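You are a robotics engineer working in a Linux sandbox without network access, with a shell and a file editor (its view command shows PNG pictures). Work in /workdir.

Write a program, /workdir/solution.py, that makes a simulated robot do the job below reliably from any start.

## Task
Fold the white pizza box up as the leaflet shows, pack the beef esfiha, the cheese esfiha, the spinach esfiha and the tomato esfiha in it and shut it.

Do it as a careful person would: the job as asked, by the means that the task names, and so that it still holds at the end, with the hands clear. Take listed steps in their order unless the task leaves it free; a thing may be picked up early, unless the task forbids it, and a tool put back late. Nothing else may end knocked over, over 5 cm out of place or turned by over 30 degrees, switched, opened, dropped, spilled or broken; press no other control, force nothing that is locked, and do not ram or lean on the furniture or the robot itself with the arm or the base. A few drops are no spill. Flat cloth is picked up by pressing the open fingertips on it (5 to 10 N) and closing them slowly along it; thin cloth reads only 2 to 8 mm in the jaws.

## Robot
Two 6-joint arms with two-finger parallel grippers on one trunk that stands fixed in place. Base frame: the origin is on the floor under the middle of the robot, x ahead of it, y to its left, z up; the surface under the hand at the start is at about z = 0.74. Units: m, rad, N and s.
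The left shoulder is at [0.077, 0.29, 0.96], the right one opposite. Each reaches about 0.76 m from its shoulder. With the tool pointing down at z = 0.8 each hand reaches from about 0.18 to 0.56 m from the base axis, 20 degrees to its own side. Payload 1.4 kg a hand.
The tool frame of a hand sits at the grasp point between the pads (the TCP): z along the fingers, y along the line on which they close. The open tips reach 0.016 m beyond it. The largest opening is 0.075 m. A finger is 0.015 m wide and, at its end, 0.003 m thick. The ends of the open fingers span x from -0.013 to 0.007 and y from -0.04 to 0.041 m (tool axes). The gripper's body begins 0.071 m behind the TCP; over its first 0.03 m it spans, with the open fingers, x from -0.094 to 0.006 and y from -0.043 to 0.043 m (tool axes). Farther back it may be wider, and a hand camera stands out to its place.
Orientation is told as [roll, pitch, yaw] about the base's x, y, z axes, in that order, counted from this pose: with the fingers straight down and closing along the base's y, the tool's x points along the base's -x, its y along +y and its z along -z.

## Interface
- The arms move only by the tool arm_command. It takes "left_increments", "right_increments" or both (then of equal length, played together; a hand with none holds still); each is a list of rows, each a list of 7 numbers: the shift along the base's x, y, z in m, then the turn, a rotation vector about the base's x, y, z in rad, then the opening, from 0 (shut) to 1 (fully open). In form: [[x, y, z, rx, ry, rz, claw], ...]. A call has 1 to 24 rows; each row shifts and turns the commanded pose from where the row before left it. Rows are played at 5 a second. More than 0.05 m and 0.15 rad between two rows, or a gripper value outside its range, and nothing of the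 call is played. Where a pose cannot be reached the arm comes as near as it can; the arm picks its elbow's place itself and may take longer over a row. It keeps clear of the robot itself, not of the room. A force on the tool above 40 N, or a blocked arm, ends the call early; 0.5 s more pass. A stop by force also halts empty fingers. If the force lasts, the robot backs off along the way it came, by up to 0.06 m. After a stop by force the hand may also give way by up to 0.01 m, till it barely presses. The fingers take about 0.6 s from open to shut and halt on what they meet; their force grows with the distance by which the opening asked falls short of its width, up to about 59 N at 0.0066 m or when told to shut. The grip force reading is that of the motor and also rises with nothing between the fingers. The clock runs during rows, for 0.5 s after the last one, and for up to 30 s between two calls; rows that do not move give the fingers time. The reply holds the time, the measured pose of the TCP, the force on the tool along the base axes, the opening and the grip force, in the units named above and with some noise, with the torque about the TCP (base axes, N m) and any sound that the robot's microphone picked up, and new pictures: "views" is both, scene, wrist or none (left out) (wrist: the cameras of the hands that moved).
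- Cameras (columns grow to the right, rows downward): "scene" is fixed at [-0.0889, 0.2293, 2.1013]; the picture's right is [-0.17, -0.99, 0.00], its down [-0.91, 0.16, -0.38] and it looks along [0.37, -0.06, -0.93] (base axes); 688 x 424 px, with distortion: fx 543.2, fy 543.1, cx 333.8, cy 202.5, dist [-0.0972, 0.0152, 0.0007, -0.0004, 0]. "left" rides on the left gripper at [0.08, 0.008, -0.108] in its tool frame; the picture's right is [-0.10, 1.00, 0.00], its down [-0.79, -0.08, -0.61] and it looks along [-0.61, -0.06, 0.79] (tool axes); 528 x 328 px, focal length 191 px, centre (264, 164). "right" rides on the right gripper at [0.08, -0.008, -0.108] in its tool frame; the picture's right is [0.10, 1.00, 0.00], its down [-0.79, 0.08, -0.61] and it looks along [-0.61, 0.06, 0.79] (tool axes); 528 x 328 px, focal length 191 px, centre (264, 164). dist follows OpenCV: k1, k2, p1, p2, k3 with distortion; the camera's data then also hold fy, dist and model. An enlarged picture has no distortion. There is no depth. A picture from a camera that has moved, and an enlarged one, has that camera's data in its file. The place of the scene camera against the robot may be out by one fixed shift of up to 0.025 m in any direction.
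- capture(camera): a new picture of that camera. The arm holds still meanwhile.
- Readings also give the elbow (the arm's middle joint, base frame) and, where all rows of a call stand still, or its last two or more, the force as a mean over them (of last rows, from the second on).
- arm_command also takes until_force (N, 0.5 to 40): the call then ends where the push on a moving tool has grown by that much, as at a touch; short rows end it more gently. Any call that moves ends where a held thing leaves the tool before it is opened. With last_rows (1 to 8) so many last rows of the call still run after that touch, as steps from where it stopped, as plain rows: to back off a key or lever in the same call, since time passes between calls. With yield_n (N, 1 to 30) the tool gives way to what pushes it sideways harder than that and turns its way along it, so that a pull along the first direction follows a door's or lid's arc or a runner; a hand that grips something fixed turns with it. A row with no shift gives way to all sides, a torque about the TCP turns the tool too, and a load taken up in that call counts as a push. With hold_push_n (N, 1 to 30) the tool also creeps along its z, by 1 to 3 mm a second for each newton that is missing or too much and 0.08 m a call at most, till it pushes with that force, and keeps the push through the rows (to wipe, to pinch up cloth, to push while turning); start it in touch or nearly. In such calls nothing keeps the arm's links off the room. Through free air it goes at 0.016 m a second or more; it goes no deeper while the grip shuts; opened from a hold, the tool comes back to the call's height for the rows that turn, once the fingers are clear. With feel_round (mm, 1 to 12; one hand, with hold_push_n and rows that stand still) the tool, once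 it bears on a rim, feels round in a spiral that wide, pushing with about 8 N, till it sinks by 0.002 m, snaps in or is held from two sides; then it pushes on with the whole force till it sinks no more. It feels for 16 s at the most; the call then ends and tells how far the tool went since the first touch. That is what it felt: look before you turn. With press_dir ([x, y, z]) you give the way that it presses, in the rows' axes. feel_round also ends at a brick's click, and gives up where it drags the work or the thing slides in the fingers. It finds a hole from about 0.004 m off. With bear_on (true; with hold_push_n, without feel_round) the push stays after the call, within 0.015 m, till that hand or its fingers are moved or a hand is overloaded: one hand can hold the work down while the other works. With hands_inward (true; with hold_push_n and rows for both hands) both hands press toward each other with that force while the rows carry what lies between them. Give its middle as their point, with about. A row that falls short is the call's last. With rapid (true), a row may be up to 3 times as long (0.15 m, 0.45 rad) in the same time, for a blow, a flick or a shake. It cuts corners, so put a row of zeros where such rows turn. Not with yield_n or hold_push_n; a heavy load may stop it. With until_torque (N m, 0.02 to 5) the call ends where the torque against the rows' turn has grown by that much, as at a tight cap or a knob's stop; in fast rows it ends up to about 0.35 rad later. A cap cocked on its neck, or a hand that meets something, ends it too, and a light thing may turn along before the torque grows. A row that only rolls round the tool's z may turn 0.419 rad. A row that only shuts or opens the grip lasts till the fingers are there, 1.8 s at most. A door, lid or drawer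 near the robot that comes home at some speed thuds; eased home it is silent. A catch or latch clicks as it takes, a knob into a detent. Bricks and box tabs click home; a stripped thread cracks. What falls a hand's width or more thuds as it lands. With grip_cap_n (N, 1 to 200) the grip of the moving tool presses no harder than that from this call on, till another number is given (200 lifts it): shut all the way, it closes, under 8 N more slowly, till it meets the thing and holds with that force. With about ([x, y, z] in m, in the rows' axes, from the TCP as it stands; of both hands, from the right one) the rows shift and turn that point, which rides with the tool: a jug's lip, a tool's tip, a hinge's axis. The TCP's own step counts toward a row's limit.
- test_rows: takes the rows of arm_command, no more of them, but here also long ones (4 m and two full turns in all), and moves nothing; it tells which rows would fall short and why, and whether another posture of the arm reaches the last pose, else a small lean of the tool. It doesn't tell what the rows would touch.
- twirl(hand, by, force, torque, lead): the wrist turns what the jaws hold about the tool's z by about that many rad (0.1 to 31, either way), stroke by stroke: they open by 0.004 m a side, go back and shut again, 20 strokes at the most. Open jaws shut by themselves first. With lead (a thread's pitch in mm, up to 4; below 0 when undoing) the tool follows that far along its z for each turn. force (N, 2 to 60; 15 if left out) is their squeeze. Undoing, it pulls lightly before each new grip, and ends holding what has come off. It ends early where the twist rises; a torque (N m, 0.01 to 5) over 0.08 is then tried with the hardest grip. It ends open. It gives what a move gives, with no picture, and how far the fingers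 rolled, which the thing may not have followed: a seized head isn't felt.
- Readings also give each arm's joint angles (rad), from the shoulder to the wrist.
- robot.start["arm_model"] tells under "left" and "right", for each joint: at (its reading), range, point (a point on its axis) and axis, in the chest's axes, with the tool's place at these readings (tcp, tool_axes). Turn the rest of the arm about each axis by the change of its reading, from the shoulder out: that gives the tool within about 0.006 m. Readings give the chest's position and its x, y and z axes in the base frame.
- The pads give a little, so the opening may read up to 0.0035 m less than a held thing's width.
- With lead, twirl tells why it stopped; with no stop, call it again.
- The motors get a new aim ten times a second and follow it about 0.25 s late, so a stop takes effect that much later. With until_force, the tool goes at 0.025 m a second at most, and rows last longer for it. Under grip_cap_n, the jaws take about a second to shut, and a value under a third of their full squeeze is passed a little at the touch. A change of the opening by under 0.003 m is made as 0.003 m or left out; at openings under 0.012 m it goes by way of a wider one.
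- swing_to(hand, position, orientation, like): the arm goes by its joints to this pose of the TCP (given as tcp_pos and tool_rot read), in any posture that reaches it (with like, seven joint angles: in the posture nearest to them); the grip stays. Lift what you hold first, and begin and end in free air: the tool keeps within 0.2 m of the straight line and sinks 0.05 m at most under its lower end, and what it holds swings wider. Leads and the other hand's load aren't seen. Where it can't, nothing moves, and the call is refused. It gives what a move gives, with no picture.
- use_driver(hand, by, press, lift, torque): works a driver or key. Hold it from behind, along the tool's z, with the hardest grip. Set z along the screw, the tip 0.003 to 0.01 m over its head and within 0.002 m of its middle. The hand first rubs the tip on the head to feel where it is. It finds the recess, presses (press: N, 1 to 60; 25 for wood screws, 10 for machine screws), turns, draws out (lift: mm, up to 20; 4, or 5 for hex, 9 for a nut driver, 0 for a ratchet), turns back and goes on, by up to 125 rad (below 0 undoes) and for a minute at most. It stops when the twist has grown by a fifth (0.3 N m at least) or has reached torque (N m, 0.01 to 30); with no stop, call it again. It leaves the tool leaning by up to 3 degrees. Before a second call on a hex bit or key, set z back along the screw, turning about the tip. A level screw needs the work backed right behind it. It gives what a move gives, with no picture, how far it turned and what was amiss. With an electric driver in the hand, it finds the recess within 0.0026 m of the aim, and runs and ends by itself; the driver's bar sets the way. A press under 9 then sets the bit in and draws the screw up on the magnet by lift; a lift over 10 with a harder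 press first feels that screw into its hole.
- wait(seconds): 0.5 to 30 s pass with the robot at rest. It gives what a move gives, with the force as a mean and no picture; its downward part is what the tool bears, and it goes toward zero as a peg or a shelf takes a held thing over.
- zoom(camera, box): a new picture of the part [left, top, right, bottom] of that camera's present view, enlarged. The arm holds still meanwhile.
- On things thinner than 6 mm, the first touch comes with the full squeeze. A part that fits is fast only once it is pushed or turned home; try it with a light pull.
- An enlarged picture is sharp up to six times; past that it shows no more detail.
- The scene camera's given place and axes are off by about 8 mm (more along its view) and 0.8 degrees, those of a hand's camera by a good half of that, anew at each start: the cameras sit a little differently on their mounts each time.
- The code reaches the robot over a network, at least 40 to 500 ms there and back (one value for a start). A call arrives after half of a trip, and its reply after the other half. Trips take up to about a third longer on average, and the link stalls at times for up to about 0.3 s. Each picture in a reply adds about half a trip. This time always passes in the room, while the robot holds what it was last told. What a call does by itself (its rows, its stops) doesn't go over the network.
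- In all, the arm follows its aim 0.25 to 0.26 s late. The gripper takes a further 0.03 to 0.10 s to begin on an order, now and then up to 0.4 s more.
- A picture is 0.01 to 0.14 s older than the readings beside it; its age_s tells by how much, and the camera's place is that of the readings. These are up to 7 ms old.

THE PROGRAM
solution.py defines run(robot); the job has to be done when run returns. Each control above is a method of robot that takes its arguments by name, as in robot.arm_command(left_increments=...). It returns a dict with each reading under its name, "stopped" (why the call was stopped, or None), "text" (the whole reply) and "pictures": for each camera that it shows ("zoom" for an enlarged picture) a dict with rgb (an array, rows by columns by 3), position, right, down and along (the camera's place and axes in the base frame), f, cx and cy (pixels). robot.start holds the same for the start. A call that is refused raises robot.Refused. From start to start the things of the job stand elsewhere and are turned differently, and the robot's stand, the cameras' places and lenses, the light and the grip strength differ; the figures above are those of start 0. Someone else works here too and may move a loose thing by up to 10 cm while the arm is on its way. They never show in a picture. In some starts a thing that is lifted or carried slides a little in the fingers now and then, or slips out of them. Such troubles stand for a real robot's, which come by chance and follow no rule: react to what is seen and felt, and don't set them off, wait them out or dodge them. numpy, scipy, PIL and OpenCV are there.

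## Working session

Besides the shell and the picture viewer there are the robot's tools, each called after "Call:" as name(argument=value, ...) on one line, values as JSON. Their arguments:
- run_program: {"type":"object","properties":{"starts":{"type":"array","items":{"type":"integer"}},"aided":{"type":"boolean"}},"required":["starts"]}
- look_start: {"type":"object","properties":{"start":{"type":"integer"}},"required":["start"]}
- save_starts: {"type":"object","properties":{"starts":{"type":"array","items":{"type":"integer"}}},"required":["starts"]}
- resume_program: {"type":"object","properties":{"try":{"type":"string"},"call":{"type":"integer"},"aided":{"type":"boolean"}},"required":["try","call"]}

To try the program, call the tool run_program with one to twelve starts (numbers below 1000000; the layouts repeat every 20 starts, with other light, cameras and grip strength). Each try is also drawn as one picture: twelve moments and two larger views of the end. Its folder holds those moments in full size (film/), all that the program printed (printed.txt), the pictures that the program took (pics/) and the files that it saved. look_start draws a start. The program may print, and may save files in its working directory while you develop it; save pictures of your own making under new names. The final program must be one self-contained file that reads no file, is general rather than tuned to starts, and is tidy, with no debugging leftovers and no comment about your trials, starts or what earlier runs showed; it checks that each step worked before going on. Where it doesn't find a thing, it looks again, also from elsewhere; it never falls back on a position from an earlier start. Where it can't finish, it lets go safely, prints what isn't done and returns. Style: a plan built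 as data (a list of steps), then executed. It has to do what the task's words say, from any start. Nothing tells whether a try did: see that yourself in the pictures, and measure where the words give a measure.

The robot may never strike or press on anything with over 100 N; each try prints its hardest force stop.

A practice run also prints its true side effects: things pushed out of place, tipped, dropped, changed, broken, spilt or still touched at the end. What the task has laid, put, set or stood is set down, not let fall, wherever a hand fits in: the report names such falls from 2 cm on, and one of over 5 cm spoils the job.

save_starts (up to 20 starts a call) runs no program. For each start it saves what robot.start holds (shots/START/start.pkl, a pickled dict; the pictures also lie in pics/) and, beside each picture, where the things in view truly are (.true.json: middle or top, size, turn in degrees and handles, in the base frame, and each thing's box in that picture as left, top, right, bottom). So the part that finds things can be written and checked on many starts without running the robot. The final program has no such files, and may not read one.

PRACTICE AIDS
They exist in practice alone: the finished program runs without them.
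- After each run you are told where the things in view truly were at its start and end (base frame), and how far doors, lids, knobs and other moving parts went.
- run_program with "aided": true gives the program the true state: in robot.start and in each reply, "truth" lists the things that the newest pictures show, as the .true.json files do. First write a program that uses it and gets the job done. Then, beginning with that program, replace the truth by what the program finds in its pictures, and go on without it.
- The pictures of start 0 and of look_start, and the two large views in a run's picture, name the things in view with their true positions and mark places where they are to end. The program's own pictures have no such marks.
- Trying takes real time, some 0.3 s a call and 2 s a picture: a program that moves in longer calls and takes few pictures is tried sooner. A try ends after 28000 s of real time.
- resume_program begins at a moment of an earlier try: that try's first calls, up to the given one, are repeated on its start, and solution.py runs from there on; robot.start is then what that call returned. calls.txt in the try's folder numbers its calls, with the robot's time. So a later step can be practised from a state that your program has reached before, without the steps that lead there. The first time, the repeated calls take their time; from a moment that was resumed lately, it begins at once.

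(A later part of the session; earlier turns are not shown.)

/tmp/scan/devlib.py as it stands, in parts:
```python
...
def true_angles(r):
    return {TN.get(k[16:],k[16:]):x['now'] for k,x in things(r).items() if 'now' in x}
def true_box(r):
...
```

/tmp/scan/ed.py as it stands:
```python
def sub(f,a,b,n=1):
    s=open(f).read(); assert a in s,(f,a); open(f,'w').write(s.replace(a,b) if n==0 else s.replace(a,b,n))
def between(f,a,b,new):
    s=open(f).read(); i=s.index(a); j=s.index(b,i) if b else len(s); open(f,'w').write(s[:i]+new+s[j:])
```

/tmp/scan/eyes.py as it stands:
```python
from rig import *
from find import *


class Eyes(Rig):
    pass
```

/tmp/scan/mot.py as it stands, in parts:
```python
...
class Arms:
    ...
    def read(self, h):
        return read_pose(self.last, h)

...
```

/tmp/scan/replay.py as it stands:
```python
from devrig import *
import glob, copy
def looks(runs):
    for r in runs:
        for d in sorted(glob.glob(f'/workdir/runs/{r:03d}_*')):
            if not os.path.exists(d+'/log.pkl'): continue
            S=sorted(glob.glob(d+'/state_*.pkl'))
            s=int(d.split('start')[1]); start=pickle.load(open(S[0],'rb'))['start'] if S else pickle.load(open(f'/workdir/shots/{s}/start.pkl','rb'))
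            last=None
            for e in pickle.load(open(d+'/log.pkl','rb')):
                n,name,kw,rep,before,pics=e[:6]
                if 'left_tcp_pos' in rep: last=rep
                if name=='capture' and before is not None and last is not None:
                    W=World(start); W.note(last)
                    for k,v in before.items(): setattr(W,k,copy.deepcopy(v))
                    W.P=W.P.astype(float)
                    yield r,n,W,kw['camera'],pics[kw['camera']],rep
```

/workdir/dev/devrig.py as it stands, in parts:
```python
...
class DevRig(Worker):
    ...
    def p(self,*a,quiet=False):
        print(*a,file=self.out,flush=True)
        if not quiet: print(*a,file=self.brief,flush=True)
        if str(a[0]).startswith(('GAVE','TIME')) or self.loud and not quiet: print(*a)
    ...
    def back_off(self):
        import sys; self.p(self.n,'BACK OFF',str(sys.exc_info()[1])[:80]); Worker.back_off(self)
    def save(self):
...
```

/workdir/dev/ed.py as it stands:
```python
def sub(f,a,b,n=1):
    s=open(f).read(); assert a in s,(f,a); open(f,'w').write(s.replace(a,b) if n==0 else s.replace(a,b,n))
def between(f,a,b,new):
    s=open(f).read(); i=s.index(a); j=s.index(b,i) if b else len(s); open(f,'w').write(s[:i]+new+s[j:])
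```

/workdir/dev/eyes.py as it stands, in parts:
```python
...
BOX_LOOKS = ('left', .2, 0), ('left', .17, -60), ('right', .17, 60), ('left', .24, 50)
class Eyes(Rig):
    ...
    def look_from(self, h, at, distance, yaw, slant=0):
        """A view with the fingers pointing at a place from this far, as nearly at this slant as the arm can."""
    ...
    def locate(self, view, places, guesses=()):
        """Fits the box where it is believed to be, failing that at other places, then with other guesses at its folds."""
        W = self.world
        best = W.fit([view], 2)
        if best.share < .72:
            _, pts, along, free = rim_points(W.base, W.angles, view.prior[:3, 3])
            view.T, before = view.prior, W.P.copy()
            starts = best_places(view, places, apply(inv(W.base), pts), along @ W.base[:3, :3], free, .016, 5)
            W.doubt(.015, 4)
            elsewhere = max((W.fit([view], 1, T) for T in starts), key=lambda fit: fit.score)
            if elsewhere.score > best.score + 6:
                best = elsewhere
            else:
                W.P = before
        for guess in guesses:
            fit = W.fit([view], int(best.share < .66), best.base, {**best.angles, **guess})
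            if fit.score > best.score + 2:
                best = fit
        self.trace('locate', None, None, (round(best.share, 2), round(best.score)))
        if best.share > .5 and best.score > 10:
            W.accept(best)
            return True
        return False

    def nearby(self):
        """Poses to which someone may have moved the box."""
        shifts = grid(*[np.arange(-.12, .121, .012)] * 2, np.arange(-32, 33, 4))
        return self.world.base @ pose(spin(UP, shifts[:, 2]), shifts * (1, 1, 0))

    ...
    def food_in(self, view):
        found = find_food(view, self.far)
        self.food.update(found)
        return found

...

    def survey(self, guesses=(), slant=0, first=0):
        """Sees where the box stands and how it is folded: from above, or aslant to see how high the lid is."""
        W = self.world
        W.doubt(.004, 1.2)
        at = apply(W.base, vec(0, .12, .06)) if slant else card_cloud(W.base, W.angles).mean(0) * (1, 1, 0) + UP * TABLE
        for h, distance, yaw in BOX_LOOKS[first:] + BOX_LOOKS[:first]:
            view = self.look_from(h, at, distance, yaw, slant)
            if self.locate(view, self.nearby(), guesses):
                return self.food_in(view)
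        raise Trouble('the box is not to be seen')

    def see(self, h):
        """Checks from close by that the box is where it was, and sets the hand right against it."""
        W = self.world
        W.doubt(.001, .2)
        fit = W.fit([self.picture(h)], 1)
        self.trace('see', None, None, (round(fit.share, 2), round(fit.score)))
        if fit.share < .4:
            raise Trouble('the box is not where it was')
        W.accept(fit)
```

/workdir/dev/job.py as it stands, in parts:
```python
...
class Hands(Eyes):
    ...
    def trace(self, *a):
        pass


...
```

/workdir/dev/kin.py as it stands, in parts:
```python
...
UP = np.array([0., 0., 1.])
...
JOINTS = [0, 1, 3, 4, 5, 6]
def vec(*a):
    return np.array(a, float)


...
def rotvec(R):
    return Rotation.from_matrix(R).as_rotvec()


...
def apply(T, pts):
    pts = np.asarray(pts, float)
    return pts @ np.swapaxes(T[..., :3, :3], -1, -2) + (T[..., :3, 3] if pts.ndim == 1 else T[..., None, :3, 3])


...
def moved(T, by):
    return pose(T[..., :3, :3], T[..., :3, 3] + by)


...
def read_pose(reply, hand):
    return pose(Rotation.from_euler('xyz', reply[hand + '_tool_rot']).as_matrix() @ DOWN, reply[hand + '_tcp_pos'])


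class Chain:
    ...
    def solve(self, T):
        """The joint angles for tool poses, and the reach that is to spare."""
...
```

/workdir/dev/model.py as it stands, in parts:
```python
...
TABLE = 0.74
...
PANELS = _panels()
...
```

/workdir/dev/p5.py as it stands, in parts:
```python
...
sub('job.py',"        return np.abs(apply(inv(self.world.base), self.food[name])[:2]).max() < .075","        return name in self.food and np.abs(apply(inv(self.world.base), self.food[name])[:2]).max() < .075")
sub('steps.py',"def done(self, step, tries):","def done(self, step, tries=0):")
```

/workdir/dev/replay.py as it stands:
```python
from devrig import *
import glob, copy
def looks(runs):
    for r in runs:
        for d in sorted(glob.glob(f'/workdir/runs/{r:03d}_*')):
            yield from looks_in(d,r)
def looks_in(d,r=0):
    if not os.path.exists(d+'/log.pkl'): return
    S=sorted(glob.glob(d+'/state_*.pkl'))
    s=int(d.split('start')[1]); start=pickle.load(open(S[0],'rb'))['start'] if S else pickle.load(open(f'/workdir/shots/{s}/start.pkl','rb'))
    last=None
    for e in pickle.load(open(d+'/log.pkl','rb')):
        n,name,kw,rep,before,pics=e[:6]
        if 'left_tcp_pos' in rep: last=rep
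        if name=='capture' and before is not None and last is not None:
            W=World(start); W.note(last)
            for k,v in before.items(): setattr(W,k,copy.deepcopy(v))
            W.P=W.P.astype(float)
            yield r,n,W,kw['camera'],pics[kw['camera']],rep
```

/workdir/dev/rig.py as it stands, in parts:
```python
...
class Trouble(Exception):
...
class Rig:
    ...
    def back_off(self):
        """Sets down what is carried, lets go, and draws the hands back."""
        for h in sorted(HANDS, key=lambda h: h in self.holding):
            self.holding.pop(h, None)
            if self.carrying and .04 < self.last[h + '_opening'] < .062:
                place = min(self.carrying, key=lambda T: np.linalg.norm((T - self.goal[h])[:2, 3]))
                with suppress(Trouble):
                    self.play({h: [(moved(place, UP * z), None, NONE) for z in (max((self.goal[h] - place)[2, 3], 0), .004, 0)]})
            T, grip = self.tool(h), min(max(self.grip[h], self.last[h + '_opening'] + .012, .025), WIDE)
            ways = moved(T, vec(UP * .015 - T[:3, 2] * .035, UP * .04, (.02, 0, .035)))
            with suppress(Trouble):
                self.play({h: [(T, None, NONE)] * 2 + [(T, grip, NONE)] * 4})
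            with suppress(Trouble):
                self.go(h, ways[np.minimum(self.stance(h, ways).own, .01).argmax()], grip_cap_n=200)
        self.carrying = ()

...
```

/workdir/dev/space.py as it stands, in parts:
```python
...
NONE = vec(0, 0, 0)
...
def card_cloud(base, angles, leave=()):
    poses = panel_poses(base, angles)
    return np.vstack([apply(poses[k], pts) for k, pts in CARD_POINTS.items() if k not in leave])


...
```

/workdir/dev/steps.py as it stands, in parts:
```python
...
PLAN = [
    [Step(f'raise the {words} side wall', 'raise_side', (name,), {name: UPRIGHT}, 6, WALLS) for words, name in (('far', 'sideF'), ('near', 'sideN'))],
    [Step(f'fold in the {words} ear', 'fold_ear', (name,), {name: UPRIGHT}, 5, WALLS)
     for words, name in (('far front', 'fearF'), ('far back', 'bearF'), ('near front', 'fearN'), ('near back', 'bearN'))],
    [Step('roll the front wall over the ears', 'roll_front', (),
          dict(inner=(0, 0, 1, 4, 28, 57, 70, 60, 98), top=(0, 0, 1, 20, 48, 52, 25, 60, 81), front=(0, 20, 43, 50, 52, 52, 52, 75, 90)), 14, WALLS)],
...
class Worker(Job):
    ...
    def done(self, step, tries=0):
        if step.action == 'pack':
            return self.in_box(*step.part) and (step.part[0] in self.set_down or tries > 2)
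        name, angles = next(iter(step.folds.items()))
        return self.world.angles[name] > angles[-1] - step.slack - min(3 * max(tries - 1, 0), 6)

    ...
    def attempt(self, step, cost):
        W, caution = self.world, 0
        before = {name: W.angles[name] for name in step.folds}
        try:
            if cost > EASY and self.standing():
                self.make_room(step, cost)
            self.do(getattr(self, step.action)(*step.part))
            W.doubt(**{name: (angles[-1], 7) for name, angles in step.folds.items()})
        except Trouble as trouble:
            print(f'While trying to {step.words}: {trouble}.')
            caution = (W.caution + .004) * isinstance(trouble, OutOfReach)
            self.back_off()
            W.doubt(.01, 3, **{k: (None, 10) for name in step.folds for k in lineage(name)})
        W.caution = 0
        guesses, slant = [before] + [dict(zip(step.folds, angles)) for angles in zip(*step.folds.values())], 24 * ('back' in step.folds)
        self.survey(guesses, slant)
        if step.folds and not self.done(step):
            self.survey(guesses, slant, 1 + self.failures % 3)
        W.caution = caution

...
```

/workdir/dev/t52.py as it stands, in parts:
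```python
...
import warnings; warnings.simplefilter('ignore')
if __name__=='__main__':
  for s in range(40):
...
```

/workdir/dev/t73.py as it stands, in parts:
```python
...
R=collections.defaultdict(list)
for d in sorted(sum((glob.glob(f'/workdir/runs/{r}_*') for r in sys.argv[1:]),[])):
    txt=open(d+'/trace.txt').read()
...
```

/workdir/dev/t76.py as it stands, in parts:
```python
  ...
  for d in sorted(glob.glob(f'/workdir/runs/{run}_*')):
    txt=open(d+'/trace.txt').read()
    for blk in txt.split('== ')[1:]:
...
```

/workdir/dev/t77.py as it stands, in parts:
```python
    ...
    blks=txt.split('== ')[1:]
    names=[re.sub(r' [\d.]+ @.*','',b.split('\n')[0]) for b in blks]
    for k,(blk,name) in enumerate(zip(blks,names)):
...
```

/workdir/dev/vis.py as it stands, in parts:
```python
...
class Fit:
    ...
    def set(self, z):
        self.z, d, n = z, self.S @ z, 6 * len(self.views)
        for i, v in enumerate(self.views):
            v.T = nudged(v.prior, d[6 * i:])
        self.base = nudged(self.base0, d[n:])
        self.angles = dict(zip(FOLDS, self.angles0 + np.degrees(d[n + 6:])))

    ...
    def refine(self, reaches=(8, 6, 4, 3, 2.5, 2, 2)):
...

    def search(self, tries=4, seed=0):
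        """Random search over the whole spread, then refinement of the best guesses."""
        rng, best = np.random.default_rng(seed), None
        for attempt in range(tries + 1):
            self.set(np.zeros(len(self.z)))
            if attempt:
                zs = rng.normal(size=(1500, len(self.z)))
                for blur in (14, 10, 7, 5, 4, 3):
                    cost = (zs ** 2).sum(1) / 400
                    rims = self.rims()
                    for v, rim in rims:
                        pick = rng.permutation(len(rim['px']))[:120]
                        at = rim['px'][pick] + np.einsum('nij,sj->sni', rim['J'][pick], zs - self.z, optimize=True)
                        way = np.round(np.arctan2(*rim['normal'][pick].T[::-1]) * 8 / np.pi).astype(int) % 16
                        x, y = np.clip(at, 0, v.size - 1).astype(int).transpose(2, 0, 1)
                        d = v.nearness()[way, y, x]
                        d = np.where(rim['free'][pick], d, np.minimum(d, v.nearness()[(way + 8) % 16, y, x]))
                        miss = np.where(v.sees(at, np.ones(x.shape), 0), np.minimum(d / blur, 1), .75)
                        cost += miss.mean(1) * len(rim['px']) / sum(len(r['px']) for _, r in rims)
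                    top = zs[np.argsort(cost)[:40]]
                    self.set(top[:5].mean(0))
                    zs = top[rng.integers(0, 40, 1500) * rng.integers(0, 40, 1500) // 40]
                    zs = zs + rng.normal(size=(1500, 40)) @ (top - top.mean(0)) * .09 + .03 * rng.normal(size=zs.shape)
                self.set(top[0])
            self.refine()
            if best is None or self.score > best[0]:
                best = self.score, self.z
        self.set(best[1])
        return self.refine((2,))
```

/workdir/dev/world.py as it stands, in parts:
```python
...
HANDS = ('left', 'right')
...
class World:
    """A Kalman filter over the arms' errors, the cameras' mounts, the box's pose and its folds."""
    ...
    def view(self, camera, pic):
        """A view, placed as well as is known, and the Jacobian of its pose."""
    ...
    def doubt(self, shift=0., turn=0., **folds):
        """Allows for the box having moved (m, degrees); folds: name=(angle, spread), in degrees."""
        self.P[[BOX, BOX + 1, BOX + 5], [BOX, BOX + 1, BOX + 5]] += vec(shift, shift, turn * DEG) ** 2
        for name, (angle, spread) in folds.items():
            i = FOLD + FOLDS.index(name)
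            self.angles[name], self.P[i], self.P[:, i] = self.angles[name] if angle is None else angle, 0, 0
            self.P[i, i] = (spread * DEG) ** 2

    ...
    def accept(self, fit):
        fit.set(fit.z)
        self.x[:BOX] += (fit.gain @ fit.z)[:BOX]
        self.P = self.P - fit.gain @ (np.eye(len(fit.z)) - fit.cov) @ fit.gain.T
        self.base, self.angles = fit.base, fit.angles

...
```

View /tmp/a.png

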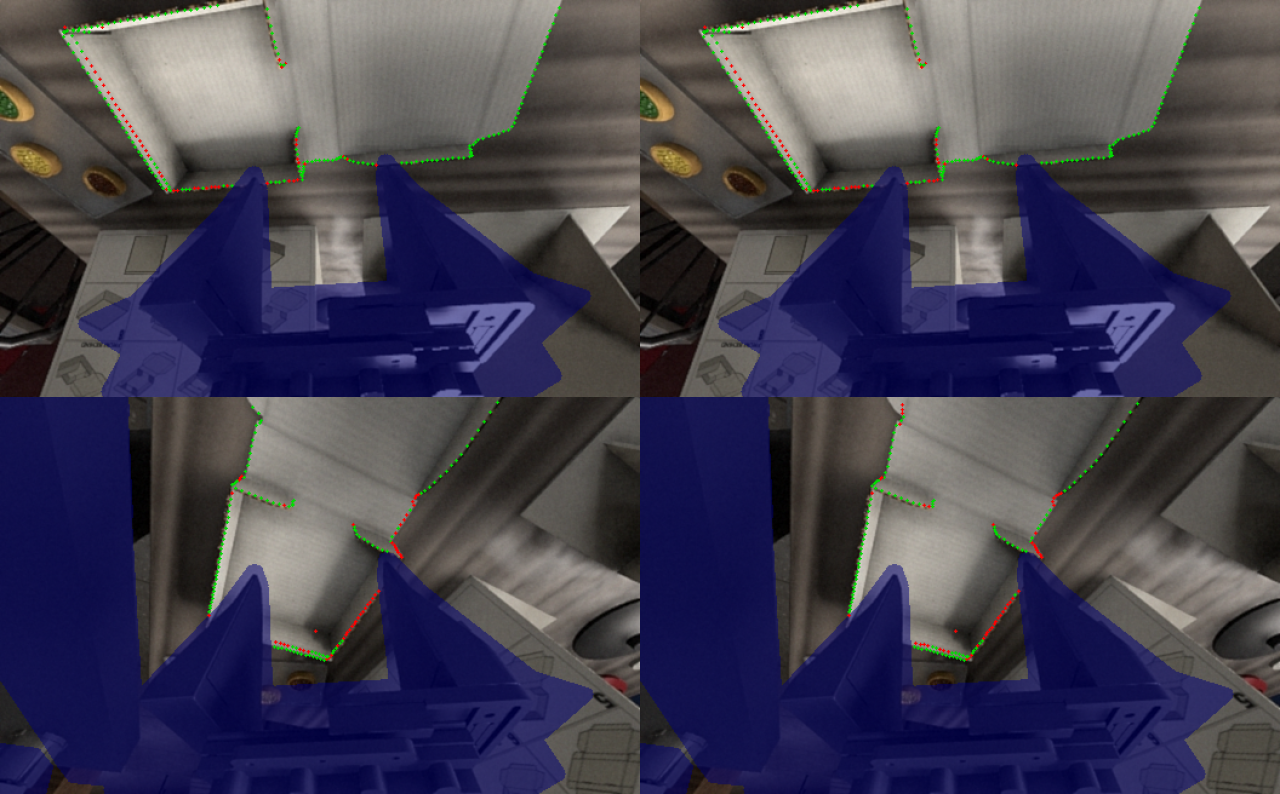

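```bash
cd /workdir/dev; cat > t79.py <<'E'
from devrig import *
import glob,sys
out=[]
for d in sorted(glob.glob('/workdir/runs/08[2]_*')+glob.glob('/workdir/runs/079_*')):
    best=(0,)
    for n,name,kw,r,before,pics,aim in pickle.load(open(d+'/log.pkl','rb')):
        if name=='arm_command':
            if r['stopped']: print(d[-11:],n,r['stopped'][:80]); continue
            for h in HANDS:
                T=read_pose(r,h); best=max(best,(np.linalg.norm((aim[h]-T)[:3,3]),np.linalg.norm(rotvec(aim[h][:3,:3]@T[:3,:3].T)),n,h[0]))
    out.append('%s %.3f %.2f %d %s'%(d[-11:],*best))
print('; '.join(out))
E
python3 t79.py; python3 - <<'E'
import pickle
for e in pickle.load(open('/workdir/runs/082_start22/log.pkl','rb')):
    if e[0] in(395,396,397): print(e[0],e[3]['right_joint angles'],e[3]['left_joint angles'], e[3]['text'][:300].replace('\n',' | ') if e[0]==397 else '')
E
```

```text
079_start28 310 stopped in row 1 (right hand): the held thing left the tool; the commanded pose 
079_start28 311 stopped in row 1 (right hand): the held thing left the tool; the commanded pose 
079_start44 319 stopped in row 1 (right hand): the held thing left the tool; the commanded pose 
079_start47 509 stopped in row 9 (right hand): the held thing left the tool; the commanded pose 
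079_start50 313 stopped in row 3 (right hand): the force on the tool passed its limit at 44 N (t
082_start22 397 stopped in row 1 (right hand): the arm was blocked; the commanded pose is now th
082_start25 301 stopped in row 1 (right hand): the held thing left the tool; the commanded pose 
082_start58 293 stopped in row 1 (right hand): the held thing left the tool; the commanded pose 
079_start21 0.213 0.09 341 r; 079_start28 0.112 0.38 350 r; 079_start31 0.119 0.58 420 r; 079_start39 0.438 1.40 339 r; 079_start42 0.298 1.45 193 r; 079_start44 0.266 1.38 177 r; 079_start45 0.119 0.58 393 r; 079_start47 0.337 1.48 179 r; 079_start49 0.116 0.40 358 r; 079_start50 0.431 1.36 650 r; 079_start52 0.440 1.33 399 r; 079_start53 0.116 0.40 350 r; 082_start22 0.173 0.22 334 r; 082_start25 0.378 1.11 378 r; 082_start30 0.437 1.36 430 r; 082_start32 0.305 1.14 146 r; 082_start40 0.437 1.40 384 r; 082_start43 0.369 1.11 402 r; 082_start46 0.176 0.21 423 r; 082_start54 0.435 1.40 378 r; 082_start55 0.443 1.48 396 r; 082_start56 0.093 0.32 352 r; 082_start57 0.440 1.40 433 r; 082_start58 0.194 0.89 379 r
395 [1.11, 1.463, 0.0, 0.688, 0.258, 1.194, -1.681] [-0.684, 0.468, 0.0, 2.347, 0.485, 1.351, 0.853] 
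396 [1.11, 1.463, 0.0, 0.688, 0.258, 1.194, -1.681] [-0.682, 0.459, 0.0, 2.334, 0.515, 1.347, 0.853] 
397 [1.11, 1.459, 0.0, 0.686, 0.166, 1.213, -1.693] [-0.684, 0.454, 0.0, 2.332, 0.553, 1.375, 0.841] time_s: 714.5 | left_tcp_pos: [0.2586, 0.3785, 0.7681] | left_tool_rot: [0.019, 0.276, 1.548] | left_force: [0.5, 1.1, -1.9] | left_torque: [0.0, 0.08, -0.05] | left_opening: 0.075 | left_finger_force: 0.0 | left_joint angles: [-0.684, 0.454, 0.0, 2.332, 0.553, 1.375, 0.841] | left_elbow: [0.1651, 0.386, 1.1972] | ri
```

```bash
cd /workdir/dev; cat > t79.py <<'E'
from devrig import *
import glob,sys
out=[]
for d in sorted(glob.glob('/workdir/runs/08[2]_*')+glob.glob('/workdir/runs/079_*')):
    best=(0,); S=sorted(glob.glob(d+'/state_*.pkl')); W=World(pickle.load(open(S[0],'rb'))['start'])
    L=pickle.load(open(d+'/log.pkl','rb'))
    for (n,name,kw,r,before,pics,aim),nx in zip(L,L[1:]):
        if name=='arm_command' and not r['stopped']:
            for h in HANDS:
                if r[h+'_force'][2]>15 and np.allclose(aim[h],nx[6][h],atol=.003):
                    T=read_pose(r,h); dq=W.chain[h].solve(aim[h])[0]-np.array(r[h+'_joint angles'])[JOINTS]
                    best=max(best,(np.linalg.norm((aim[h]-T)[:3,3]),np.linalg.norm(rotvec(aim[h][:3,:3]@T[:3,:3].T)),n,h[0],np.abs(dq).max(),np.abs(dq).argmax()))
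    out.append((best,d[-11:]))
for b,d in sorted(out)[::-1][:9]: print(d,'%.3f %.2f %d %s %.2f j%d'%b)
E
python3 t79.py
```

```text
082_start58 0.130 0.48 370 r 0.37 j3
082_start25 0.128 0.46 395 r 0.35 j3
082_start22 0.126 0.46 395 r 0.34 j3
082_start30 0.125 0.44 453 r 0.31 j3
079_start52 0.125 0.45 418 r 0.35 j3
082_start46 0.124 0.44 532 r 0.33 j3
079_start47 0.124 0.45 348 r 0.32 j3
079_start21 0.123 0.44 366 r 0.33 j3
082_start43 0.123 0.46 426 r 0.35 j3
```

```bash
cd /workdir/dev; nproc; python3 - <<'E'
from ed import *
sub('vis.py',"""    def search(self, tries=4, seed=0):""","""    def with_folds(self, guess):
        \"\"\"The same fit, taken on from other angles of some folds.\"\"\"
        fit = copy(self)
        fit.angles0 = self.angles0 + vec(*[guess.get(k, a) - a for k, a in self.angles.items()])
        fit.set(self.z)
        return fit.refine((6, 4, 3, 2.5, 2, 2))

    def search(self, tries=4, seed=0):""")
E
cat > t80.py <<'E'
from replay import *
import sys, multiprocessing as mp
STEP={s.words:s for st in PLAN for s in st}
def job(d):
    txt=open(d+'/trace.txt').read(); want={}; out=[]
    for blk in txt.split('== ')[1:]:
        words=re.sub(r' [\d.]+ @.*','',blk.split('\n')[0]); st=STEP.get(words)
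        if not st or not st.folds: continue
        L=blk.split('\n'); k=max([i for i,l in enumerate(L) if ' plan ' in l or 'BACK OFF' in l] or [0])
        if words.startswith('shut'): k=max([i for i,l in enumerate(L) if ' home ' in l or 'BACK OFF' in l] or [0])
        for j,l in enumerate([l for l in L[k:] if ' locate ' in l][:2]): want[int(l.split()[0])]=st,j
    for r,n,W,h,pic,rep in looks_in(d):
        if n not in want: continue
        st,j=want[n]; v=W.view(h,pic); name=next(iter(st.folds)); T=true_angles(rep)
        guesses=[dict(zip(st.folds,a)) for a in zip(*st.folds.values())]
        best=W.fit([v],2)
        if best.share<.66:
            B=true_box(rep)
            for g in guesses:
                f=W.fit([v],1,moved(B,vec(.008,0,0)) if B is not None and np.linalg.norm((B-W.base)[:2,3])>.03 else best.base,{**best.angles,**g})
                if f.score>best.score+2: best=f
        fits=[best.with_folds(g) for g in [{k:W.angles[k] for k in st.folds}]+guesses]
        b=max(fits,key=lambda f:f.score+2*(f is fits[0]))
        far=[f for f in fits if max(abs(f.angles[k]-b.angles[k]) for k in st.folds)>30]
        rv=max(far,key=lambda f:f.score,default=None)
        out.append((st.words[:24],j,d[-2:],n,round(b.angles[name]),round(T.get(name,-99)),round(b.score-rv.score,1) if rv else 99,round(rv.angles[name]) if rv else 0))
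    return out
if __name__=='__main__':
    with mp.Pool(6) as p: R=sum(p.map(job,sorted(sum([glob.glob(f'/workdir/runs/{r}_*') for r in sys.argv[1:]],[]))),[])
    pickle.dump(R,open('/tmp/R.pkl','wb'))
    for w in sorted({r[0] for r in R}):
        rs=sorted([r for r in R if r[0]==w],key=lambda r:r[6])
        print(w,'leads',' '.join('%g'%round(r[6]) +("'" if r[1] else '') for r in rs),'| wrong',[r[2:] for r in rs if r[5]!=-99 and abs(r[4]-r[5])>8])
E
OMP_NUM_THREADS=1 timeout 570 python3 t80.py 082 | cut -c1-260
```

```text
2
fold in the far back ear leads 6 7 8 8 8 10 10 10 10 11 12 12 | wrong []
fold in the far front ea leads 1 2' 8 12 12 12 14 14 15 16 16 16 16 17 | wrong [('30', 261, 87, 74, 0.9, 16)]
fold in the far wing leads 2' 4 6 7 8 9 9 9 12 12 12 14 17 18 21' 23 | wrong []
fold in the flap leads 2 8 9 11 12 14 14 16 20 22 24 29 | wrong []
fold in the near back ea leads 1 2 3 4 4 4 5 5 5 5 6 7 | wrong []
fold in the near front e leads 1' 5 6 6 6 6 6 6 8 8 9 9 9 10 | wrong [('32', 196, 72, 83, 1.3, 0)]
fold in the near wing leads -1' -1' 0' 0 8 12 12 13 13' 13 15 17 17 18' 18' 19 20 23 23 23 23 27 31 | wrong []
raise the back wall and  leads 44 48 63 66 70 71 72 73 80 82 90 92 | wrong []
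raise the far side wall leads 2 4 6 7 8 9 10 11 12 14 25 30 | wrong []
raise the near side wall leads 13 16 19 27 32 35 35 36 38 43 44 48 | wrong []
roll the front wall over leads 0' 3' 13' 14 15 17 19 19 19 19 20 21 22 23 24 25 28 37 | wrong []
shut the lid leads 63 87 91 93 94 96 96 100 100 100 104 120 | wrong []
```

```bash
cd /workdir/dev; python3 - <<'E'
from ed import *
sub('vis.py',"""    def search(self, tries=4, seed=0):""","""    def among(self, guesses):
        \"\"\"The fit for the best of some guesses, the first one being favoured, with its lead over those that are unlike it.\"\"\"
        fits = [self.with_folds(guess) for guess in guesses]
        best = max(fits, key=lambda fit: fit.score + 2 * (fit is fits[0]))
        unlike = [fit.score for fit in fits if any(abs(fit.angles[k] - best.angles[k]) > 30 for k in guesses[0])]
        best.lead = best.score - max(unlike, default=-np.inf)
        return best

    def search(self, tries=4, seed=0):""")
sub('eyes.py',"""        \"\"\"Fits the box where it is believed to be, failing that at other places, then with other guesses at its folds.\"\"\"
""","""        \"\"\"Fits the box where it is believed to be, failing that at other places, then with other guesses at its folds. Gives the fit, or None.\"\"\"
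""")
between('eyes.py',"        for guess in guesses:\n","    def nearby","""        for guess in guesses:
            if best.share < .72:
                fit = W.fit([view], int(best.share < .66), best.base, {**best.angles, **guess})
                best = fit if fit.score > best.score + 2 else best
        best = best.among([{k: W.angles[k] for guess in guesses for k in guess}, *guesses])
        self.trace('locate', None, None, (round(best.share, 2), round(best.score), round(best.lead, 1)))
        if best.share > .5 and best.score > 10:
            W.accept(best)
            return best
        return None

""")
between('eyes.py',"    def survey(","    def see(","""    def survey(self, guesses=(), first=0):
        \"\"\"Sees where the box stands and, looking on till a view decides it, which guess at some folds is right. The lid's height is seen aslant.\"\"\"
        W, folds, found = self.world, {k for guess in guesses for k in guess}, False
        W.doubt(.004, 1.2)
        for k, (h, distance, yaw) in enumerate(BOX_LOOKS[first:] + BOX_LOOKS[:first]):
            at = card_cloud(W.base, W.angles, set(PANELS) - folds if folds and k + first else ()).mean(0) * (1, 1, 0) + UP * TABLE
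            at, slant = (apply(W.base, vec(0, .12, .06)), 24) if 'back' in folds else (at, 0)
            with suppress(Trouble):
                view = self.look_from(h, at, distance, yaw, slant)
                if fit := self.locate(view, self.nearby(), guesses):
                    found = True
                    self.food_in(view)
                    if fit.lead > 3:
                        return
                    W.doubt(**dict.fromkeys(folds, (None, 7)))
        if not found:
            raise Trouble('the box is not to be seen')

""")
sub('steps.py',"""        guesses, slant = [before] + [dict(zip(step.folds, angles)) for angles in zip(*step.folds.values())], 24 * ('back' in step.folds)
        self.survey(guesses, slant)
        if step.folds and not self.done(step):
            self.survey(guesses, slant, 1 + self.failures % 3)
""","""        guesses = [before] + [dict(zip(step.folds, angles)) for angles in zip(*step.folds.values())]
        self.survey(guesses)
        if step.folds and not self.done(step):
            self.survey(guesses, 1 + self.failures % 3)
""")
sub('rig.py',"""            self.holding.pop(h, None)
            if self.carrying and""","""            pressed_down = self.holding.pop(h, [NONE])[0][2] < 0
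            if self.carrying and""")
sub('rig.py',"ways = moved(T, vec(UP * .015 - T[:3, 2] * .035, UP * .04, (.02, 0, .035)))","ways = moved(T, vec(UP * .015 - T[:3, 2] * .035, UP * .04, (.02, 0, .035))[int(pressed_down):])")
E
cd ../runs/082_start46; awk '/== roll/,/== raise the back/' trace.txt | grep -vE " (see|felt|locate|place|rise|over) " | cut -c1-165 | head -90
```

```text
258 plan (0.25792706816466077, array([-20.,   1.,   5., -15.,   0.]), array([-2.4, 35.5])) 
276 in r [  18.6 -200.    -0.1] F [ -3. -13.   1.]   [10.  -1.9 -1.1]
277 prise r [  18.7 -200.1    1.8] F [ 3. -9. -2.] [-1.3 -3.1 -1.2]  [10.  -1.9 -1.1]
278 prise r [  18.8 -200.2    4.1] F [ 2. -9. -1.] [-1.2 -3.2 -0.4] front=2 [10.  -1.9 -1.1]
279 prise r [  18.8 -200.     5.4] F [  1. -10.  -2.] [-1.2 -3.   0.4]  [10.  -1.9 -1.1]
280 prise r [  19.2 -201.     7. ] F [ -3. -16.   2.] [-0.8 -4.   2. ] top=1 [10.  -1.9 -1.1]
292 roll r [  -1.6 -196.6   41.3] F [-2. -1.  2.] (array([-2.,  2.]), 0.0521, 0.0)  [10.2 -2.1 -1.1]
293 roll r [  -0.4 -152.7   71.7] F [-1. -1. -2.] (array([3., 3.]), 0.0521, 0.0)  [10.2 -2.1 -1.1]
294 roll r [  -0.  -107.4   80.8] F [-2. -3.  1.] (array([7., 4.]), 0.0521, 0.0)  [10.2 -2.1 -1.1]
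295 roll r [  2.1 -91.2  77.6] F [-3. -4.  1.] (array([10.,  4.]), 0.0521, 0.1)  [10.2 -2.1 -1.1]
296 roll r [  2.  -87.4  66. ] F [-2. -2.  1.] (array([ 6., -0.]), 0.0552, 0.1)  [10.2 -2.1 -1.1]
297 roll r [  1.3 -87.1  54. ] F [-1. -2.  0.] (array([-0., -1.]), 0.0552, 0.2)  [10.2 -2.1 -1.1]
298 roll r [  0.4 -90.1  37.9] F [0. 1. 0.] (array([-6., -4.]), 0.0552, 0.1)  [10.2 -1.9 -1.1]
299 roll r [ -0.4 -97.6  27.7] F [-1. -2.  0.] (array([-13.,  -7.]), 0.0521, 0.1)  [10.2 -1.9 -1.1]
300 roll r [ -0.6 -99.6  23.9] F [-3. -5.  2.] (array([-17.,  -6.]), 0.0443, 0.0)  [10.2 -1.9 -1.1]
301 roll r [ -0.7 -97.9  19.4] F [-1. -3. -0.] (array([-17.,  -3.]), 0.0363, 0.0)  [10.2 -1.9 -1.1]
302 roll r [ -0.9 -94.7  13.6] F [-3. -5.  1.] (array([-13.,   0.]), 0.0273, 0.0)  [10.2 -1.9 -1.1]
303 roll r [ -2.4 -95.2   8.1] F [ 2.  4. -1.] (array([-8., -1.]), 0.0183, 0.0)  [10.2 -1.9 -1.1]
304 roll r [ -1.5 -94.2   8.2] F [ 2.  5. -1.] (array([-1.,  0.]), 0.0102, 0.0)  [10.2 -1.9 -1.1]
305 down r [ -1.5 -94.1   8.2] F [ 1.  4. -1.] (0, 0.0, 43.8) fearF=88 [10.2 -1.9 -1.1]
305 BACK OFF the wall is not between the fingers
313 box [368. 142. -14.] [ 8.8 -2.6 -1.1] 
317 box [366. 142. -14.] [ 6.8 -2.5 -1.2] 
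317 plan (0.30002433857489574, array([-20.,   1.,   5., -15.,   0.]), array([-2.4, 35.5])) 
335 in r [  17.5 -199.3   -0.4] F [ -1. -13.   1.]   [ 8.5 -1.6 -0.9]
336 prise r [  18.1 -199.3    1.3] F [  0. -10.  -1.] [-1.9 -2.3 -1.7]  [ 8.5 -1.6 -0.9]
337 prise r [  18.  -198.9    4.4] F [ 3. -9. -3.] [-2.  -1.9 -0.1] front=2 [ 8.5 -1.6 -0.9]
338 prise r [  18.2 -199.2    4.9] F [  0. -10.  -2.] [-1.8 -2.2 -0.1]  [ 8.5 -1.6 -0.9]
339 prise r [  22.  -164.4    6.7] F [-1. -2.  1.] [ 2.  32.6  1.7] front=0 fearF=120 sideF=89 [ 8.5 -1.6 -0.9]
340 BACK OFF the edge slipped off the finger
348 box [366. 144. -14.] [ 9.2 -2.5 -1.2] 
352 box [366. 142. -15.] [ 9.  -4.7 -2. ] 
352 plan (0.4280788964340377, array([-20.,   1.,   5., -15.,   0.]), array([ 1.7, 63.1])) 
370 in r [  20.  -200.5    1.1] F [ 2. -6.  0.]   [ 9.7 -3.2 -1.5]
371 prise r [  19.7 -200.5    2.2] F [  1. -10.  -1.] [-0.3 -3.5 -0.8] front=2 [ 9.5 -3.2 -1.6]
372 prise r [  20.2 -200.7    4.6] F [ 0. -9. -3.] [ 0.2 -3.7  0.1]  [ 9.5 -3.2 -1.6]
373 prise r [  19.8 -200.3    6.1] F [ 3. -7. -1.] [-0.2 -3.3  1.1] front=3 [ 9.5 -3.2 -1.6]
374 prise r [  19.6 -201.1    6.7] F [ 5. -7.  0.] [-0.4 -4.1  1.7] front=2 [ 9.3 -3.2 -1.6]
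386 roll r [   3.5 -192.    43.5] F [-2. -2.  2.] (array([0., 1.]), 0.0515, 0.1) inner=4 top=10 front=42 [ 9.9 -4.6 -1. ]
387 roll r [   1.8 -151.6   72.4] F [ 2.  2. -3.] (array([3., 3.]), 0.0515, 0.1) front=65 [ 9.9 -4.4 -1. ]
388 roll r [   1.6 -109.3   81.2] F [-2. -3.  1.] (array([5., 5.]), 0.0515, 0.0) inner=6 top=14 front=89 [ 9.9 -4.4 -1. ]
389 roll r [  2.1 -95.1  76.6] F [-2. -7.  1.] (array([7., 3.]), 0.0512, 0.1) inner=12 top=24 front=90 [ 9.9 -4.4 -1. ]
390 roll r [  2.9 -86.2  70.1] F [-1. -5.  3.] (array([7., 4.]), 0.0542, 0.1) inner=16 top=34 fearN=91 [ 9.9 -4.4 -1. ]
391 roll r [  3.7 -78.2  59.7] F [-1. -2.  4.] (array([8., 5.]), 0.0546, 1.1) top=50 fearN=92 [ 9.9 -4.4 -1. ]
392 roll r [  4.3 -79.2  43.8] F [-1. -2.  4.] (array([4., 1.]), 0.0546, 0.6) top=79 front=85 [ 9.9 -4.4 -1. ]
393 roll r [  4.2 -80.9  35.6] F [-1. -0.  6.] (array([3., 1.]), 0.0518, 1.6) top=91 inner=19 front=83 fearN=90 sideN=90 sideF=90 [ 9.9 -4.4 -1. ]
394 roll r [  4.3 -80.4  31.7] F [ 0. -0.  6.] (array([1., 2.]), 0.0443, 1.9) inner=38 top=84 front=84 [ 9.9 -4.4 -1. ]
395 roll r [  3.9 -82.9  22.2] F [1. 4. 2.] (array([-3., -0.]), 0.0369, 1.1) inner=47 front=88 top=96 [ 9.9 -4.4 -1. ]
396 roll r [  3.1 -82.7  15.8] F [-1. -1.  4.] (array([-2.,  3.]), 0.0273, 0.7) inner=57 [ 9.9 -4.4 -1. ]
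397 roll r [  2.3 -85.6  14.8] F [ 2. -4.  8.] (array([1., 6.]), 0.0205, 16.4) inner=75 top=87 [ 9.9 -4.4 -1. ]
398 roll r [  2.3 -90.1  14.2] F [-1. -5.  8.] (array([3., 6.]), 0.0121, 21.2) inner=105 front=90 top=69 sideN=88 sideF=88 [ 9.9 -4.4 -1. ]
399 down r [  2.1 -91.5  13. ] F [ 0. -3.  7.] (0, 8.4, 58.8) inner=102 top=78 [ 9.9 -4.4 -1. ]
400 down r [  2.5 -91.1  13.6] F [ 2.  3. 19.] (32, 8.7, 31.5)  [10.1 -4.4 -1.1]
HEARD 401 heard: click, click
401 down r [  1.4 -92.   13.6] F [ 0. -0. 26.] (24, 9.0, 24.6) inner=100 top=80 [10.1 -4.4 -1.1]
409 box [365. 145. -14.] [ 9.1 -2.9 -1.3] sideN=89(+2) top=80(-7) inner=99(-1) front=90(+1)
== fold in the far wing 2.4 @409 868s
409 plan (0.0, 'left', 'sideN', array([1., 0., 0.])) 
415 pinched l [-90.7  -0.2  25.5] F [ 0. -0.  0.] 2.5 sideN=90 [ 8.6 -2.4 -1.4]
MOVED 416 white pizza [ -3. -52.   0.]
421 box [361.  95.  -0.] [ 7.8 -1.9 -1.2] top=80(-8)
421 plan ('left', [0.55], array([ 10.,   1.,  10., -15.]), array([ -9.4, 209. ])) 
439 in l [131.4 228.5  -0.3] F [15.  1.  4.]   [ 7.2 -1.8 -1.2]
440 prise l [131.8 228.2   0.4] F [15.  2. -3.] [ 5.2  2.2 -1.8]  [ 7.2 -1.8 -1.2]
441 prise l [131.9 229.1   2.8] F [14.  0. -3.] [ 5.3  3.1 -0.4] wingF=4 [ 7.2 -1.8 -1.2]
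442 prise l [132.1 229.2   4.2] F [16.  1. -4.] [5.5 3.2 0.7] wingF=6 [ 7.2 -1.8 -1.2]
443 prise l [132.3 227.9   3.5] F [12.  1. -0.] [ 5.7  1.9 -0.1] wingF=5 [ 7.2 -1.8 -1.2]
444 prise l [131.5 228.1   9.1] F [14. -0. -3.] [5.3 2.1 1.5] wingF=14 [ 7.2 -1.8 -1.2]
445 prise l [130.9 228.2   9.9] F [15.  1. -4.] [ 5.6  2.2 -1.8]  [ 7.2 -1.8 -1.2]
446 prise l [130.6 228.2  15.8] F [15.  2. -4.] [ 6.8  2.2 -0.5] wingF=22 [ 7.2 -1.8 -1.2]
447 prise l [127.1 228.1  20.7] F [15. -0. -1.] [5.4 2.1 0.1] wingF=30 [ 7.2 -1.8 -1.2]
448 prise l [123.7 227.   25.9] F [14.  1. -0.] [4.2 1.  1.8] wingF=39 [ 7.2 -1.8 -1.2]
460 box [361.  96.  -1.] [ 7.3 -2.5 -1.2] top=80(-9)
== fold in the near wing 6.4 @460 959s
460 plan (0.0, 'left', 'sideN', array([1., 0., 0.])) 
466 pinched l [-90.2  -2.3  24.3] F [ 0.  1. -0.] 2.5  [ 6.6 -2.6 -1.2]
MOVED 467 white pizza [27.  1.  0.]
472 box [389.  98. -14.] [ 7.9 -1.9 -1.1] top=80(-10)
472 plan ('left', [1.96], array([30.,  0.,  5., 15.]), array([ -5.2, 216.5])) 
472 BACK OFF no clear way for the hands
480 box [389.  98. -14.] [ 7.7 -2.2 -1.2] top=80(-11)
484 box [385.  95. -14.] [ 2.9 -5.2 -1.8] top=80(-12) wingF=94(+0) wingN=0(+68)
== fold in the near wing 0.7 @484 1032s
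484 plan ('left', [0.8], array([10.,  0., 15., 15.]), array([ -1. , 219.9])) 
507 box [389.  97. -14.] [ 7.6 -2.8 -1.5] top=80(-13) inner=99(-7)
511 box [388.  96. -15.] [ 6.5 -3.7 -2. ] top=80(-13) inner=99(-7)
== fold in the near wing 1.6 @511 1100s
511 plan ('left', [2.06], array([10.,  0., 10., 15.]), array([-16. , 219.9])) 
531 in l [-145.7  241.4   -1.2] F [-13.   6.  -6.]   [ 4.6 -2.9 -1.8]
532 prise l [-146.2  241.3   -0.9] F [-19.  -5. -11.] [-19.6  -4.7  -3.1]  [ 4.6 -2.9 -1.8]
```

```bash
cd /workdir/dev; cat t73.py | cut -c1-220; python3 t73.py 082 2>&1 | cut -c1-200 | tail -40; python3 t77.py 082 | cut -c1-200
```

```text
import glob,re,sys,collections
import numpy as np
R=collections.defaultdict(list)
for d in sorted(sum((glob.glob(f'/workdir/runs/{r}_*') for r in sys.argv[1:]),[])):
    txt=open(d+'/trace.txt').read()
    for blk in txt.split('\n== ')[1:]:
        head=blk.split(' @')[0]
        if not re.search('wing|side wall',head) or ' prise ' not in blk: continue
        m=[x for x in re.findall(r"plan \('(\w+)', \[.*?\], array\(\[(.*?)\]\)",blk)][-1]
        g=[float(x) for x in m[1].split(',')]; n=blk.count(' prise ')
        slip='slipped' in blk
        rows=[[float(x) for x in r.split()] for r in re.findall(r' (?:in|prise) \w \[(.*?)\]',blk)]
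        key=(' '.join(head.split()[-3:-1]) if 'wing' in head else ' '.join(head.split()[2:4]),m[0][0],int(g[1]),int(g[3]))
        R[key].append((d[-2:],int(g[0]),int(g[2]),n if slip else 0))
for k,v in sorted(R.items()):
    print(k,len(v),'slips',sum(x[3]>0 for x in v),' '.join('%s:%d/w%d@%d'%x for x in v if x[3]),'| ok wedges',dict(collections.Counter(x[2] for x in v if not x[3])))
('far side', 'l', 0, -15) 1 slips 0  | ok wedges {5: 1}
('far side', 'l', 1, -15) 11 slips 0  | ok wedges {10: 4, 15: 2, 5: 5}
('far wing', 'l', 1, -15) 13 slips 1 57:-10/w15@4 | ok wedges {5: 2, 15: 3, 10: 7}
('near side', 'l', 0, 15) 8 slips 0  | ok wedges {5: 8}
('near side', 'l', 1, 15) 2 slips 0  | ok wedges {10: 2}
('near side', 'r', 0, -15) 1 slips 0  | ok wedges {15: 1}
('near side', 'r', 1, -15) 1 slips 0  | ok wedges {5: 1}
('near wing', 'l', 0, 15) 12 slips 2 46:10/w10@2 55:-10/w5@1 | ok wedges {5: 10}
far back ear L (1,) 12 ok 0 bad
far front ear L (0,) 8 ok 1 bad 082:30[0,0,20,164]
far front ear R (0,) 4 ok 0 bad
near back ear L (1,) 12 ok 0 bad
near front ear L (0,) 11 ok 1 bad 082:32[0,-24,-10,158]
near front ear R (0,) 1 ok 0 bad
flap L (1,) 12 ok 0 bad
back wall and  - (0, -15) 12 ok 0 bad
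roll the front - (1, -15) 2 ok 2 bad 082:46[-20,1,5,-15,0] 082:46[-20,1,5,-15,0]
roll the front - (1, 15) 10 ok 1 bad 082:32[0,1,5,15,0]
far side wall L (0, -15) 1 ok 0 bad
far side wall L (1, -15) 11 ok 0 bad
near side wall L (0, 15) 8 ok 0 bad
near side wall L (1, 15) 2 ok 0 bad
near side wall R (0, -15) 1 ok 0 bad
near side wall R (1, -15) 1 ok 0 bad
far wing L (1, -15) 12 ok 2 bad 082:57[-10,1,15,-15] 082:57[25,1,10,-15]
near wing L (0, 15) 12 ok 5 bad 082:46[30,0,5,15] 082:46[10,0,15,15] 082:46[10,0,10,15] 082:55[-10,0,5,15] 082:55[30,0,15,15]
```

```bash
cd /workdir/runs; awk '/== fold in the near wing/,/== raise the back/' 082_start46/trace.txt | grep -vE " (felt|place) " | sed -n '6,46p' | cut -c1-150; echo; awk '/== fold in the near wing/,/== raise the back/' 082_start55/trace.txt | grep -vE " (felt|place) " | cut -c1-150 | head -48
```

```text
472 locate (0.88, 128) [ 6.9 -2.4 -1.2]
472 box [389.  98. -14.] [ 7.9 -1.9 -1.1] top=80(-10)
472 plan ('left', [1.96], array([30.,  0.,  5., 15.]), array([ -5.2, 216.5])) 
472 BACK OFF no clear way for the hands
480 locate (0.89, 131) [ 7.9 -1.9 -1.1]
480 box [389.  98. -14.] [ 7.7 -2.2 -1.2] top=80(-11)
484 locate (0.77, 57) [ 7.6 -2.1 -1.3]
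484 box [385.  95. -14.] [ 2.9 -5.2 -1.8] top=80(-12) wingF=94(+0) wingN=0(+68)
== fold in the near wing 0.7 @484 1032s
484 plan ('left', [0.8], array([10.,  0., 15., 15.]), array([ -1. , 219.9])) 
490 see (0.63, 20) [ 2.9 -5.2 -1.8]
496 see (0.66, 25) [ 3.8 -4.2 -1.9]
498 over l [-54.6 256.1   7.5] F [-1. -1.  2.]   [ 4.1 -4.1 -2. ]
499 over l [-54.7 256.    7.4] F [-1. -0.  1.]   [ 4.1 -4.1 -2. ]
507 locate (0.87, 128) [ 4.1 -3.7 -1.7]
507 box [389.  97. -14.] [ 7.6 -2.8 -1.5] top=80(-13) inner=99(-7)
511 locate (0.91, 88) [ 7.6 -2.8 -1.5]
511 box [388.  96. -15.] [ 6.5 -3.7 -2. ] top=80(-13) inner=99(-7)
== fold in the near wing 1.6 @511 1100s
511 plan ('left', [2.06], array([10.,  0., 10., 15.]), array([-16. , 219.9])) 
515 see (0.95, 43) [ 6.4 -3.8 -2.1]
521 see (0.93, 48) [ 5.2 -3.7 -1.9]
531 in l [-145.7  241.4   -1.2] F [-13.   6.  -6.]   [ 4.6 -2.9 -1.8]
532 prise l [-146.2  241.3   -0.9] F [-19.  -5. -11.] [-19.6  -4.7  -3.1]  [ 4.6 -2.9 -1.8]
533 prise l [-80.4 254.3  13.4] F [ 1.  1. -3.] [46.2  8.3 10.2]  [ 4.6 -2.9 -1.8]
534 BACK OFF the edge slipped off the finger
MOVED 538 white pizza [ -6. -30.  19.]
MOVED 539 white pizza [  1.   0. -20.]
543 locate (0.88, 134) [ 8.4 26.4 -2.3]
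543 box [385.  69. -14.] [ 6.8 -1.2 -1.1] top=80(-14) inner=99(-6)
547 locate (0.86, 95) [ 6.9 -1.2 -1.1]
547 box [384.  70. -14.] [ 5.8 -0.8 -1.1] top=80(-14) inner=99(-6)
== fold in the near wing 32.0 @547 1160s
547 plan (0.1, 'left', 'sideN', array([1., 0., 0.])) 
552 see (0.73, 29) [ 5.8 -0.8 -1.1]
554 pinched l [-90.2   2.9  24.8] F [ 0. -1.  1.] 2.5 inner=99 [ 5.4 -0.3 -0.8]
MOVED 555 white pizza [ 8. 20.  0.]
560 locate (0.85, 118) [ 5.5 -0.4 -0.9]
560 box [391.  89. -14.] [ 6.9 -2.  -1.1] top=80(-14) inner=99(-6)
560 plan ('left', [2.95], array([10.,  0.,  5., 15.]), array([-16., 220.])) 
566 see (0.96, 43) [ 6.9 -2.  -1.1]

== fold in the near wing 2.1 @309 679s
309 plan (0.0, 'left', 'sideN', array([1., 0., 0.])) 
313 see (0.84, 33) [ 0.5  0.4 -0.5]
315 pinched l [-89.7   1.7  23.5] F [-0.  0. -0.] 2.2  [-1.7  0.  -0.3]
MOVED 316 white pizza [ -1. -88.   0.]
321 locate (0.82, 104) [-0.3 -0.9 -0.2]
321 box [371.  50.  -7.] [ 1.2  2.2 -0.2] 
321 plan ('left', [1.43], array([-10.,   0.,   5.,  15.]), array([ 10.1, 192.4])) 
325 see (0.92, 43) [ 1.1  2.1 -0.2]
331 see (0.91, 46) [ 1.   0.3 -0.3]
340 in l [-63.2 235.7  11.5] F [ 0.  0. -1.]   [ 1.2 -0.  -0.3]
341 prise l [-59.2 233.5  14.1] F [ 3.  0. -0.] [67.4  7.5 12. ]  [ 1.2 -0.  -0.3]
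342 BACK OFF the edge slipped off the finger
350 locate (0.82, 106) [ 0.3  0.4 -0.1]
350 box [372.  49.  -7.] [ 1.1  1.4 -0. ] 
354 locate (0.79, 61) [ 1.1  1.4 -0. ]
354 box [367.  46.  -8.] [-4.  -1.6 -0.8] top=80(-8) wingN=0(+22)
== fold in the far wing 0.4 @354 774s
354 plan ('left', [0.44], array([ 10.,   1.,  10., -15.]), array([ -9.4, 208.9])) 
360 see (0.8, 32) [-4.  -1.6 -0.7]
366 see (0.8, 34) [-2.2 -0.5 -0.6]
373 in l [132.5 227.5  -0.3] F [15.  1.  0.]  inner=98 [-1.7 -0.4 -0.6]
374 prise l [132.6 227.3   0.4] F [ 9.  1. -1.] [ 6.   1.3 -1.8] wingF=2 [-1.7 -0.4 -0.6]
375 prise l [132.7 227.9   2.5] F [15.  1. -2.] [ 6.1  1.9 -0.7] wingF=4 [-1.7 -0.4 -0.6]
376 prise l [132.8 228.7   3. ] F [13.  1. -4.] [ 6.2  2.7 -0.6]  [-1.7 -0.4 -0.6]
377 prise l [132.4 228.6   4.5] F [17.  1. -2.] [5.8 2.6 0.9] wingF=7 [-1.7 -0.4 -0.6]
378 prise l [131.3 228.    8.7] F [12.  1. -4.] [5.2 2.  1.1] wingF=15 [-1.7 -0.4 -0.6]
379 prise l [130.7 228.6  11.9] F [15.  1. -5.] [5.4 2.6 0.3] wingF=19 [-2.  -0.4 -0.7]
380 prise l [130.1 228.9  15.3] F [17.  1. -3.] [ 6.3  2.9 -0.9] wingF=23 [-2.  -0.4 -0.7]
381 prise l [128.2 228.9  18.9] F [14. -0. -1.] [ 6.4  2.9 -1.7] wingF=29 [-2.  -0.4 -0.7]
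382 prise l [124.1 228.3  24.9] F [13.  1.  1.] [4.6 2.3 0.8] wingF=40 [-2.  -0.4 -0.7]
385 over l [ 56.6 226.4  10.1] F [ 2. -2.  5.]  wingF=166 [-2.  -0.4 -0.7]
386 over l [ 56.6 226.4  10.1] F [ 1. -3.  4.]   [-2.  -0.4 -0.7]
394 locate (0.72, 88) [-2.  -0.9 -0.7]
394 box [372.  46.  -7.] [ 0.7 -1.6 -0. ] top=80(-8)
== fold in the near wing 0.4 @394 854s
394 plan ('left', [0.53], array([30.,  0., 15., 15.]), array([-15.6, 190.4])) 
399 see (0.7, 22) [ 0.7 -1.6 -0. ]
405 see (0.73, 29) [-1.8 -1.4  0.1]
407 over l [-53.8 276.7   9.1] F [1. 0. 2.]   [-2.2 -1.4 -0. ]
408 over l [-53.9 276.7   9.1] F [0. 1. 1.]   [-2.2 -1.4 -0. ]
416 locate (0.82, 106) [-2.6 -2.2  0.1]
416 box [374.  48.  -7.] [ 2.6 -0.9  0.3] top=80(-7)
420 locate (0.87, 83) [ 2.6 -0.9  0.3]
420 box [371.  47.  -8.] [-0.6 -1.7 -0.7] top=80(-7)
== fold in the near wing 1.3 @420 916s
420 plan ('left', [1.94], array([30.,  0.,  5., 15.]), array([-28.3, 220.1])) 
424 see (0.91, 41) [-0.6 -1.6 -0.7]
```

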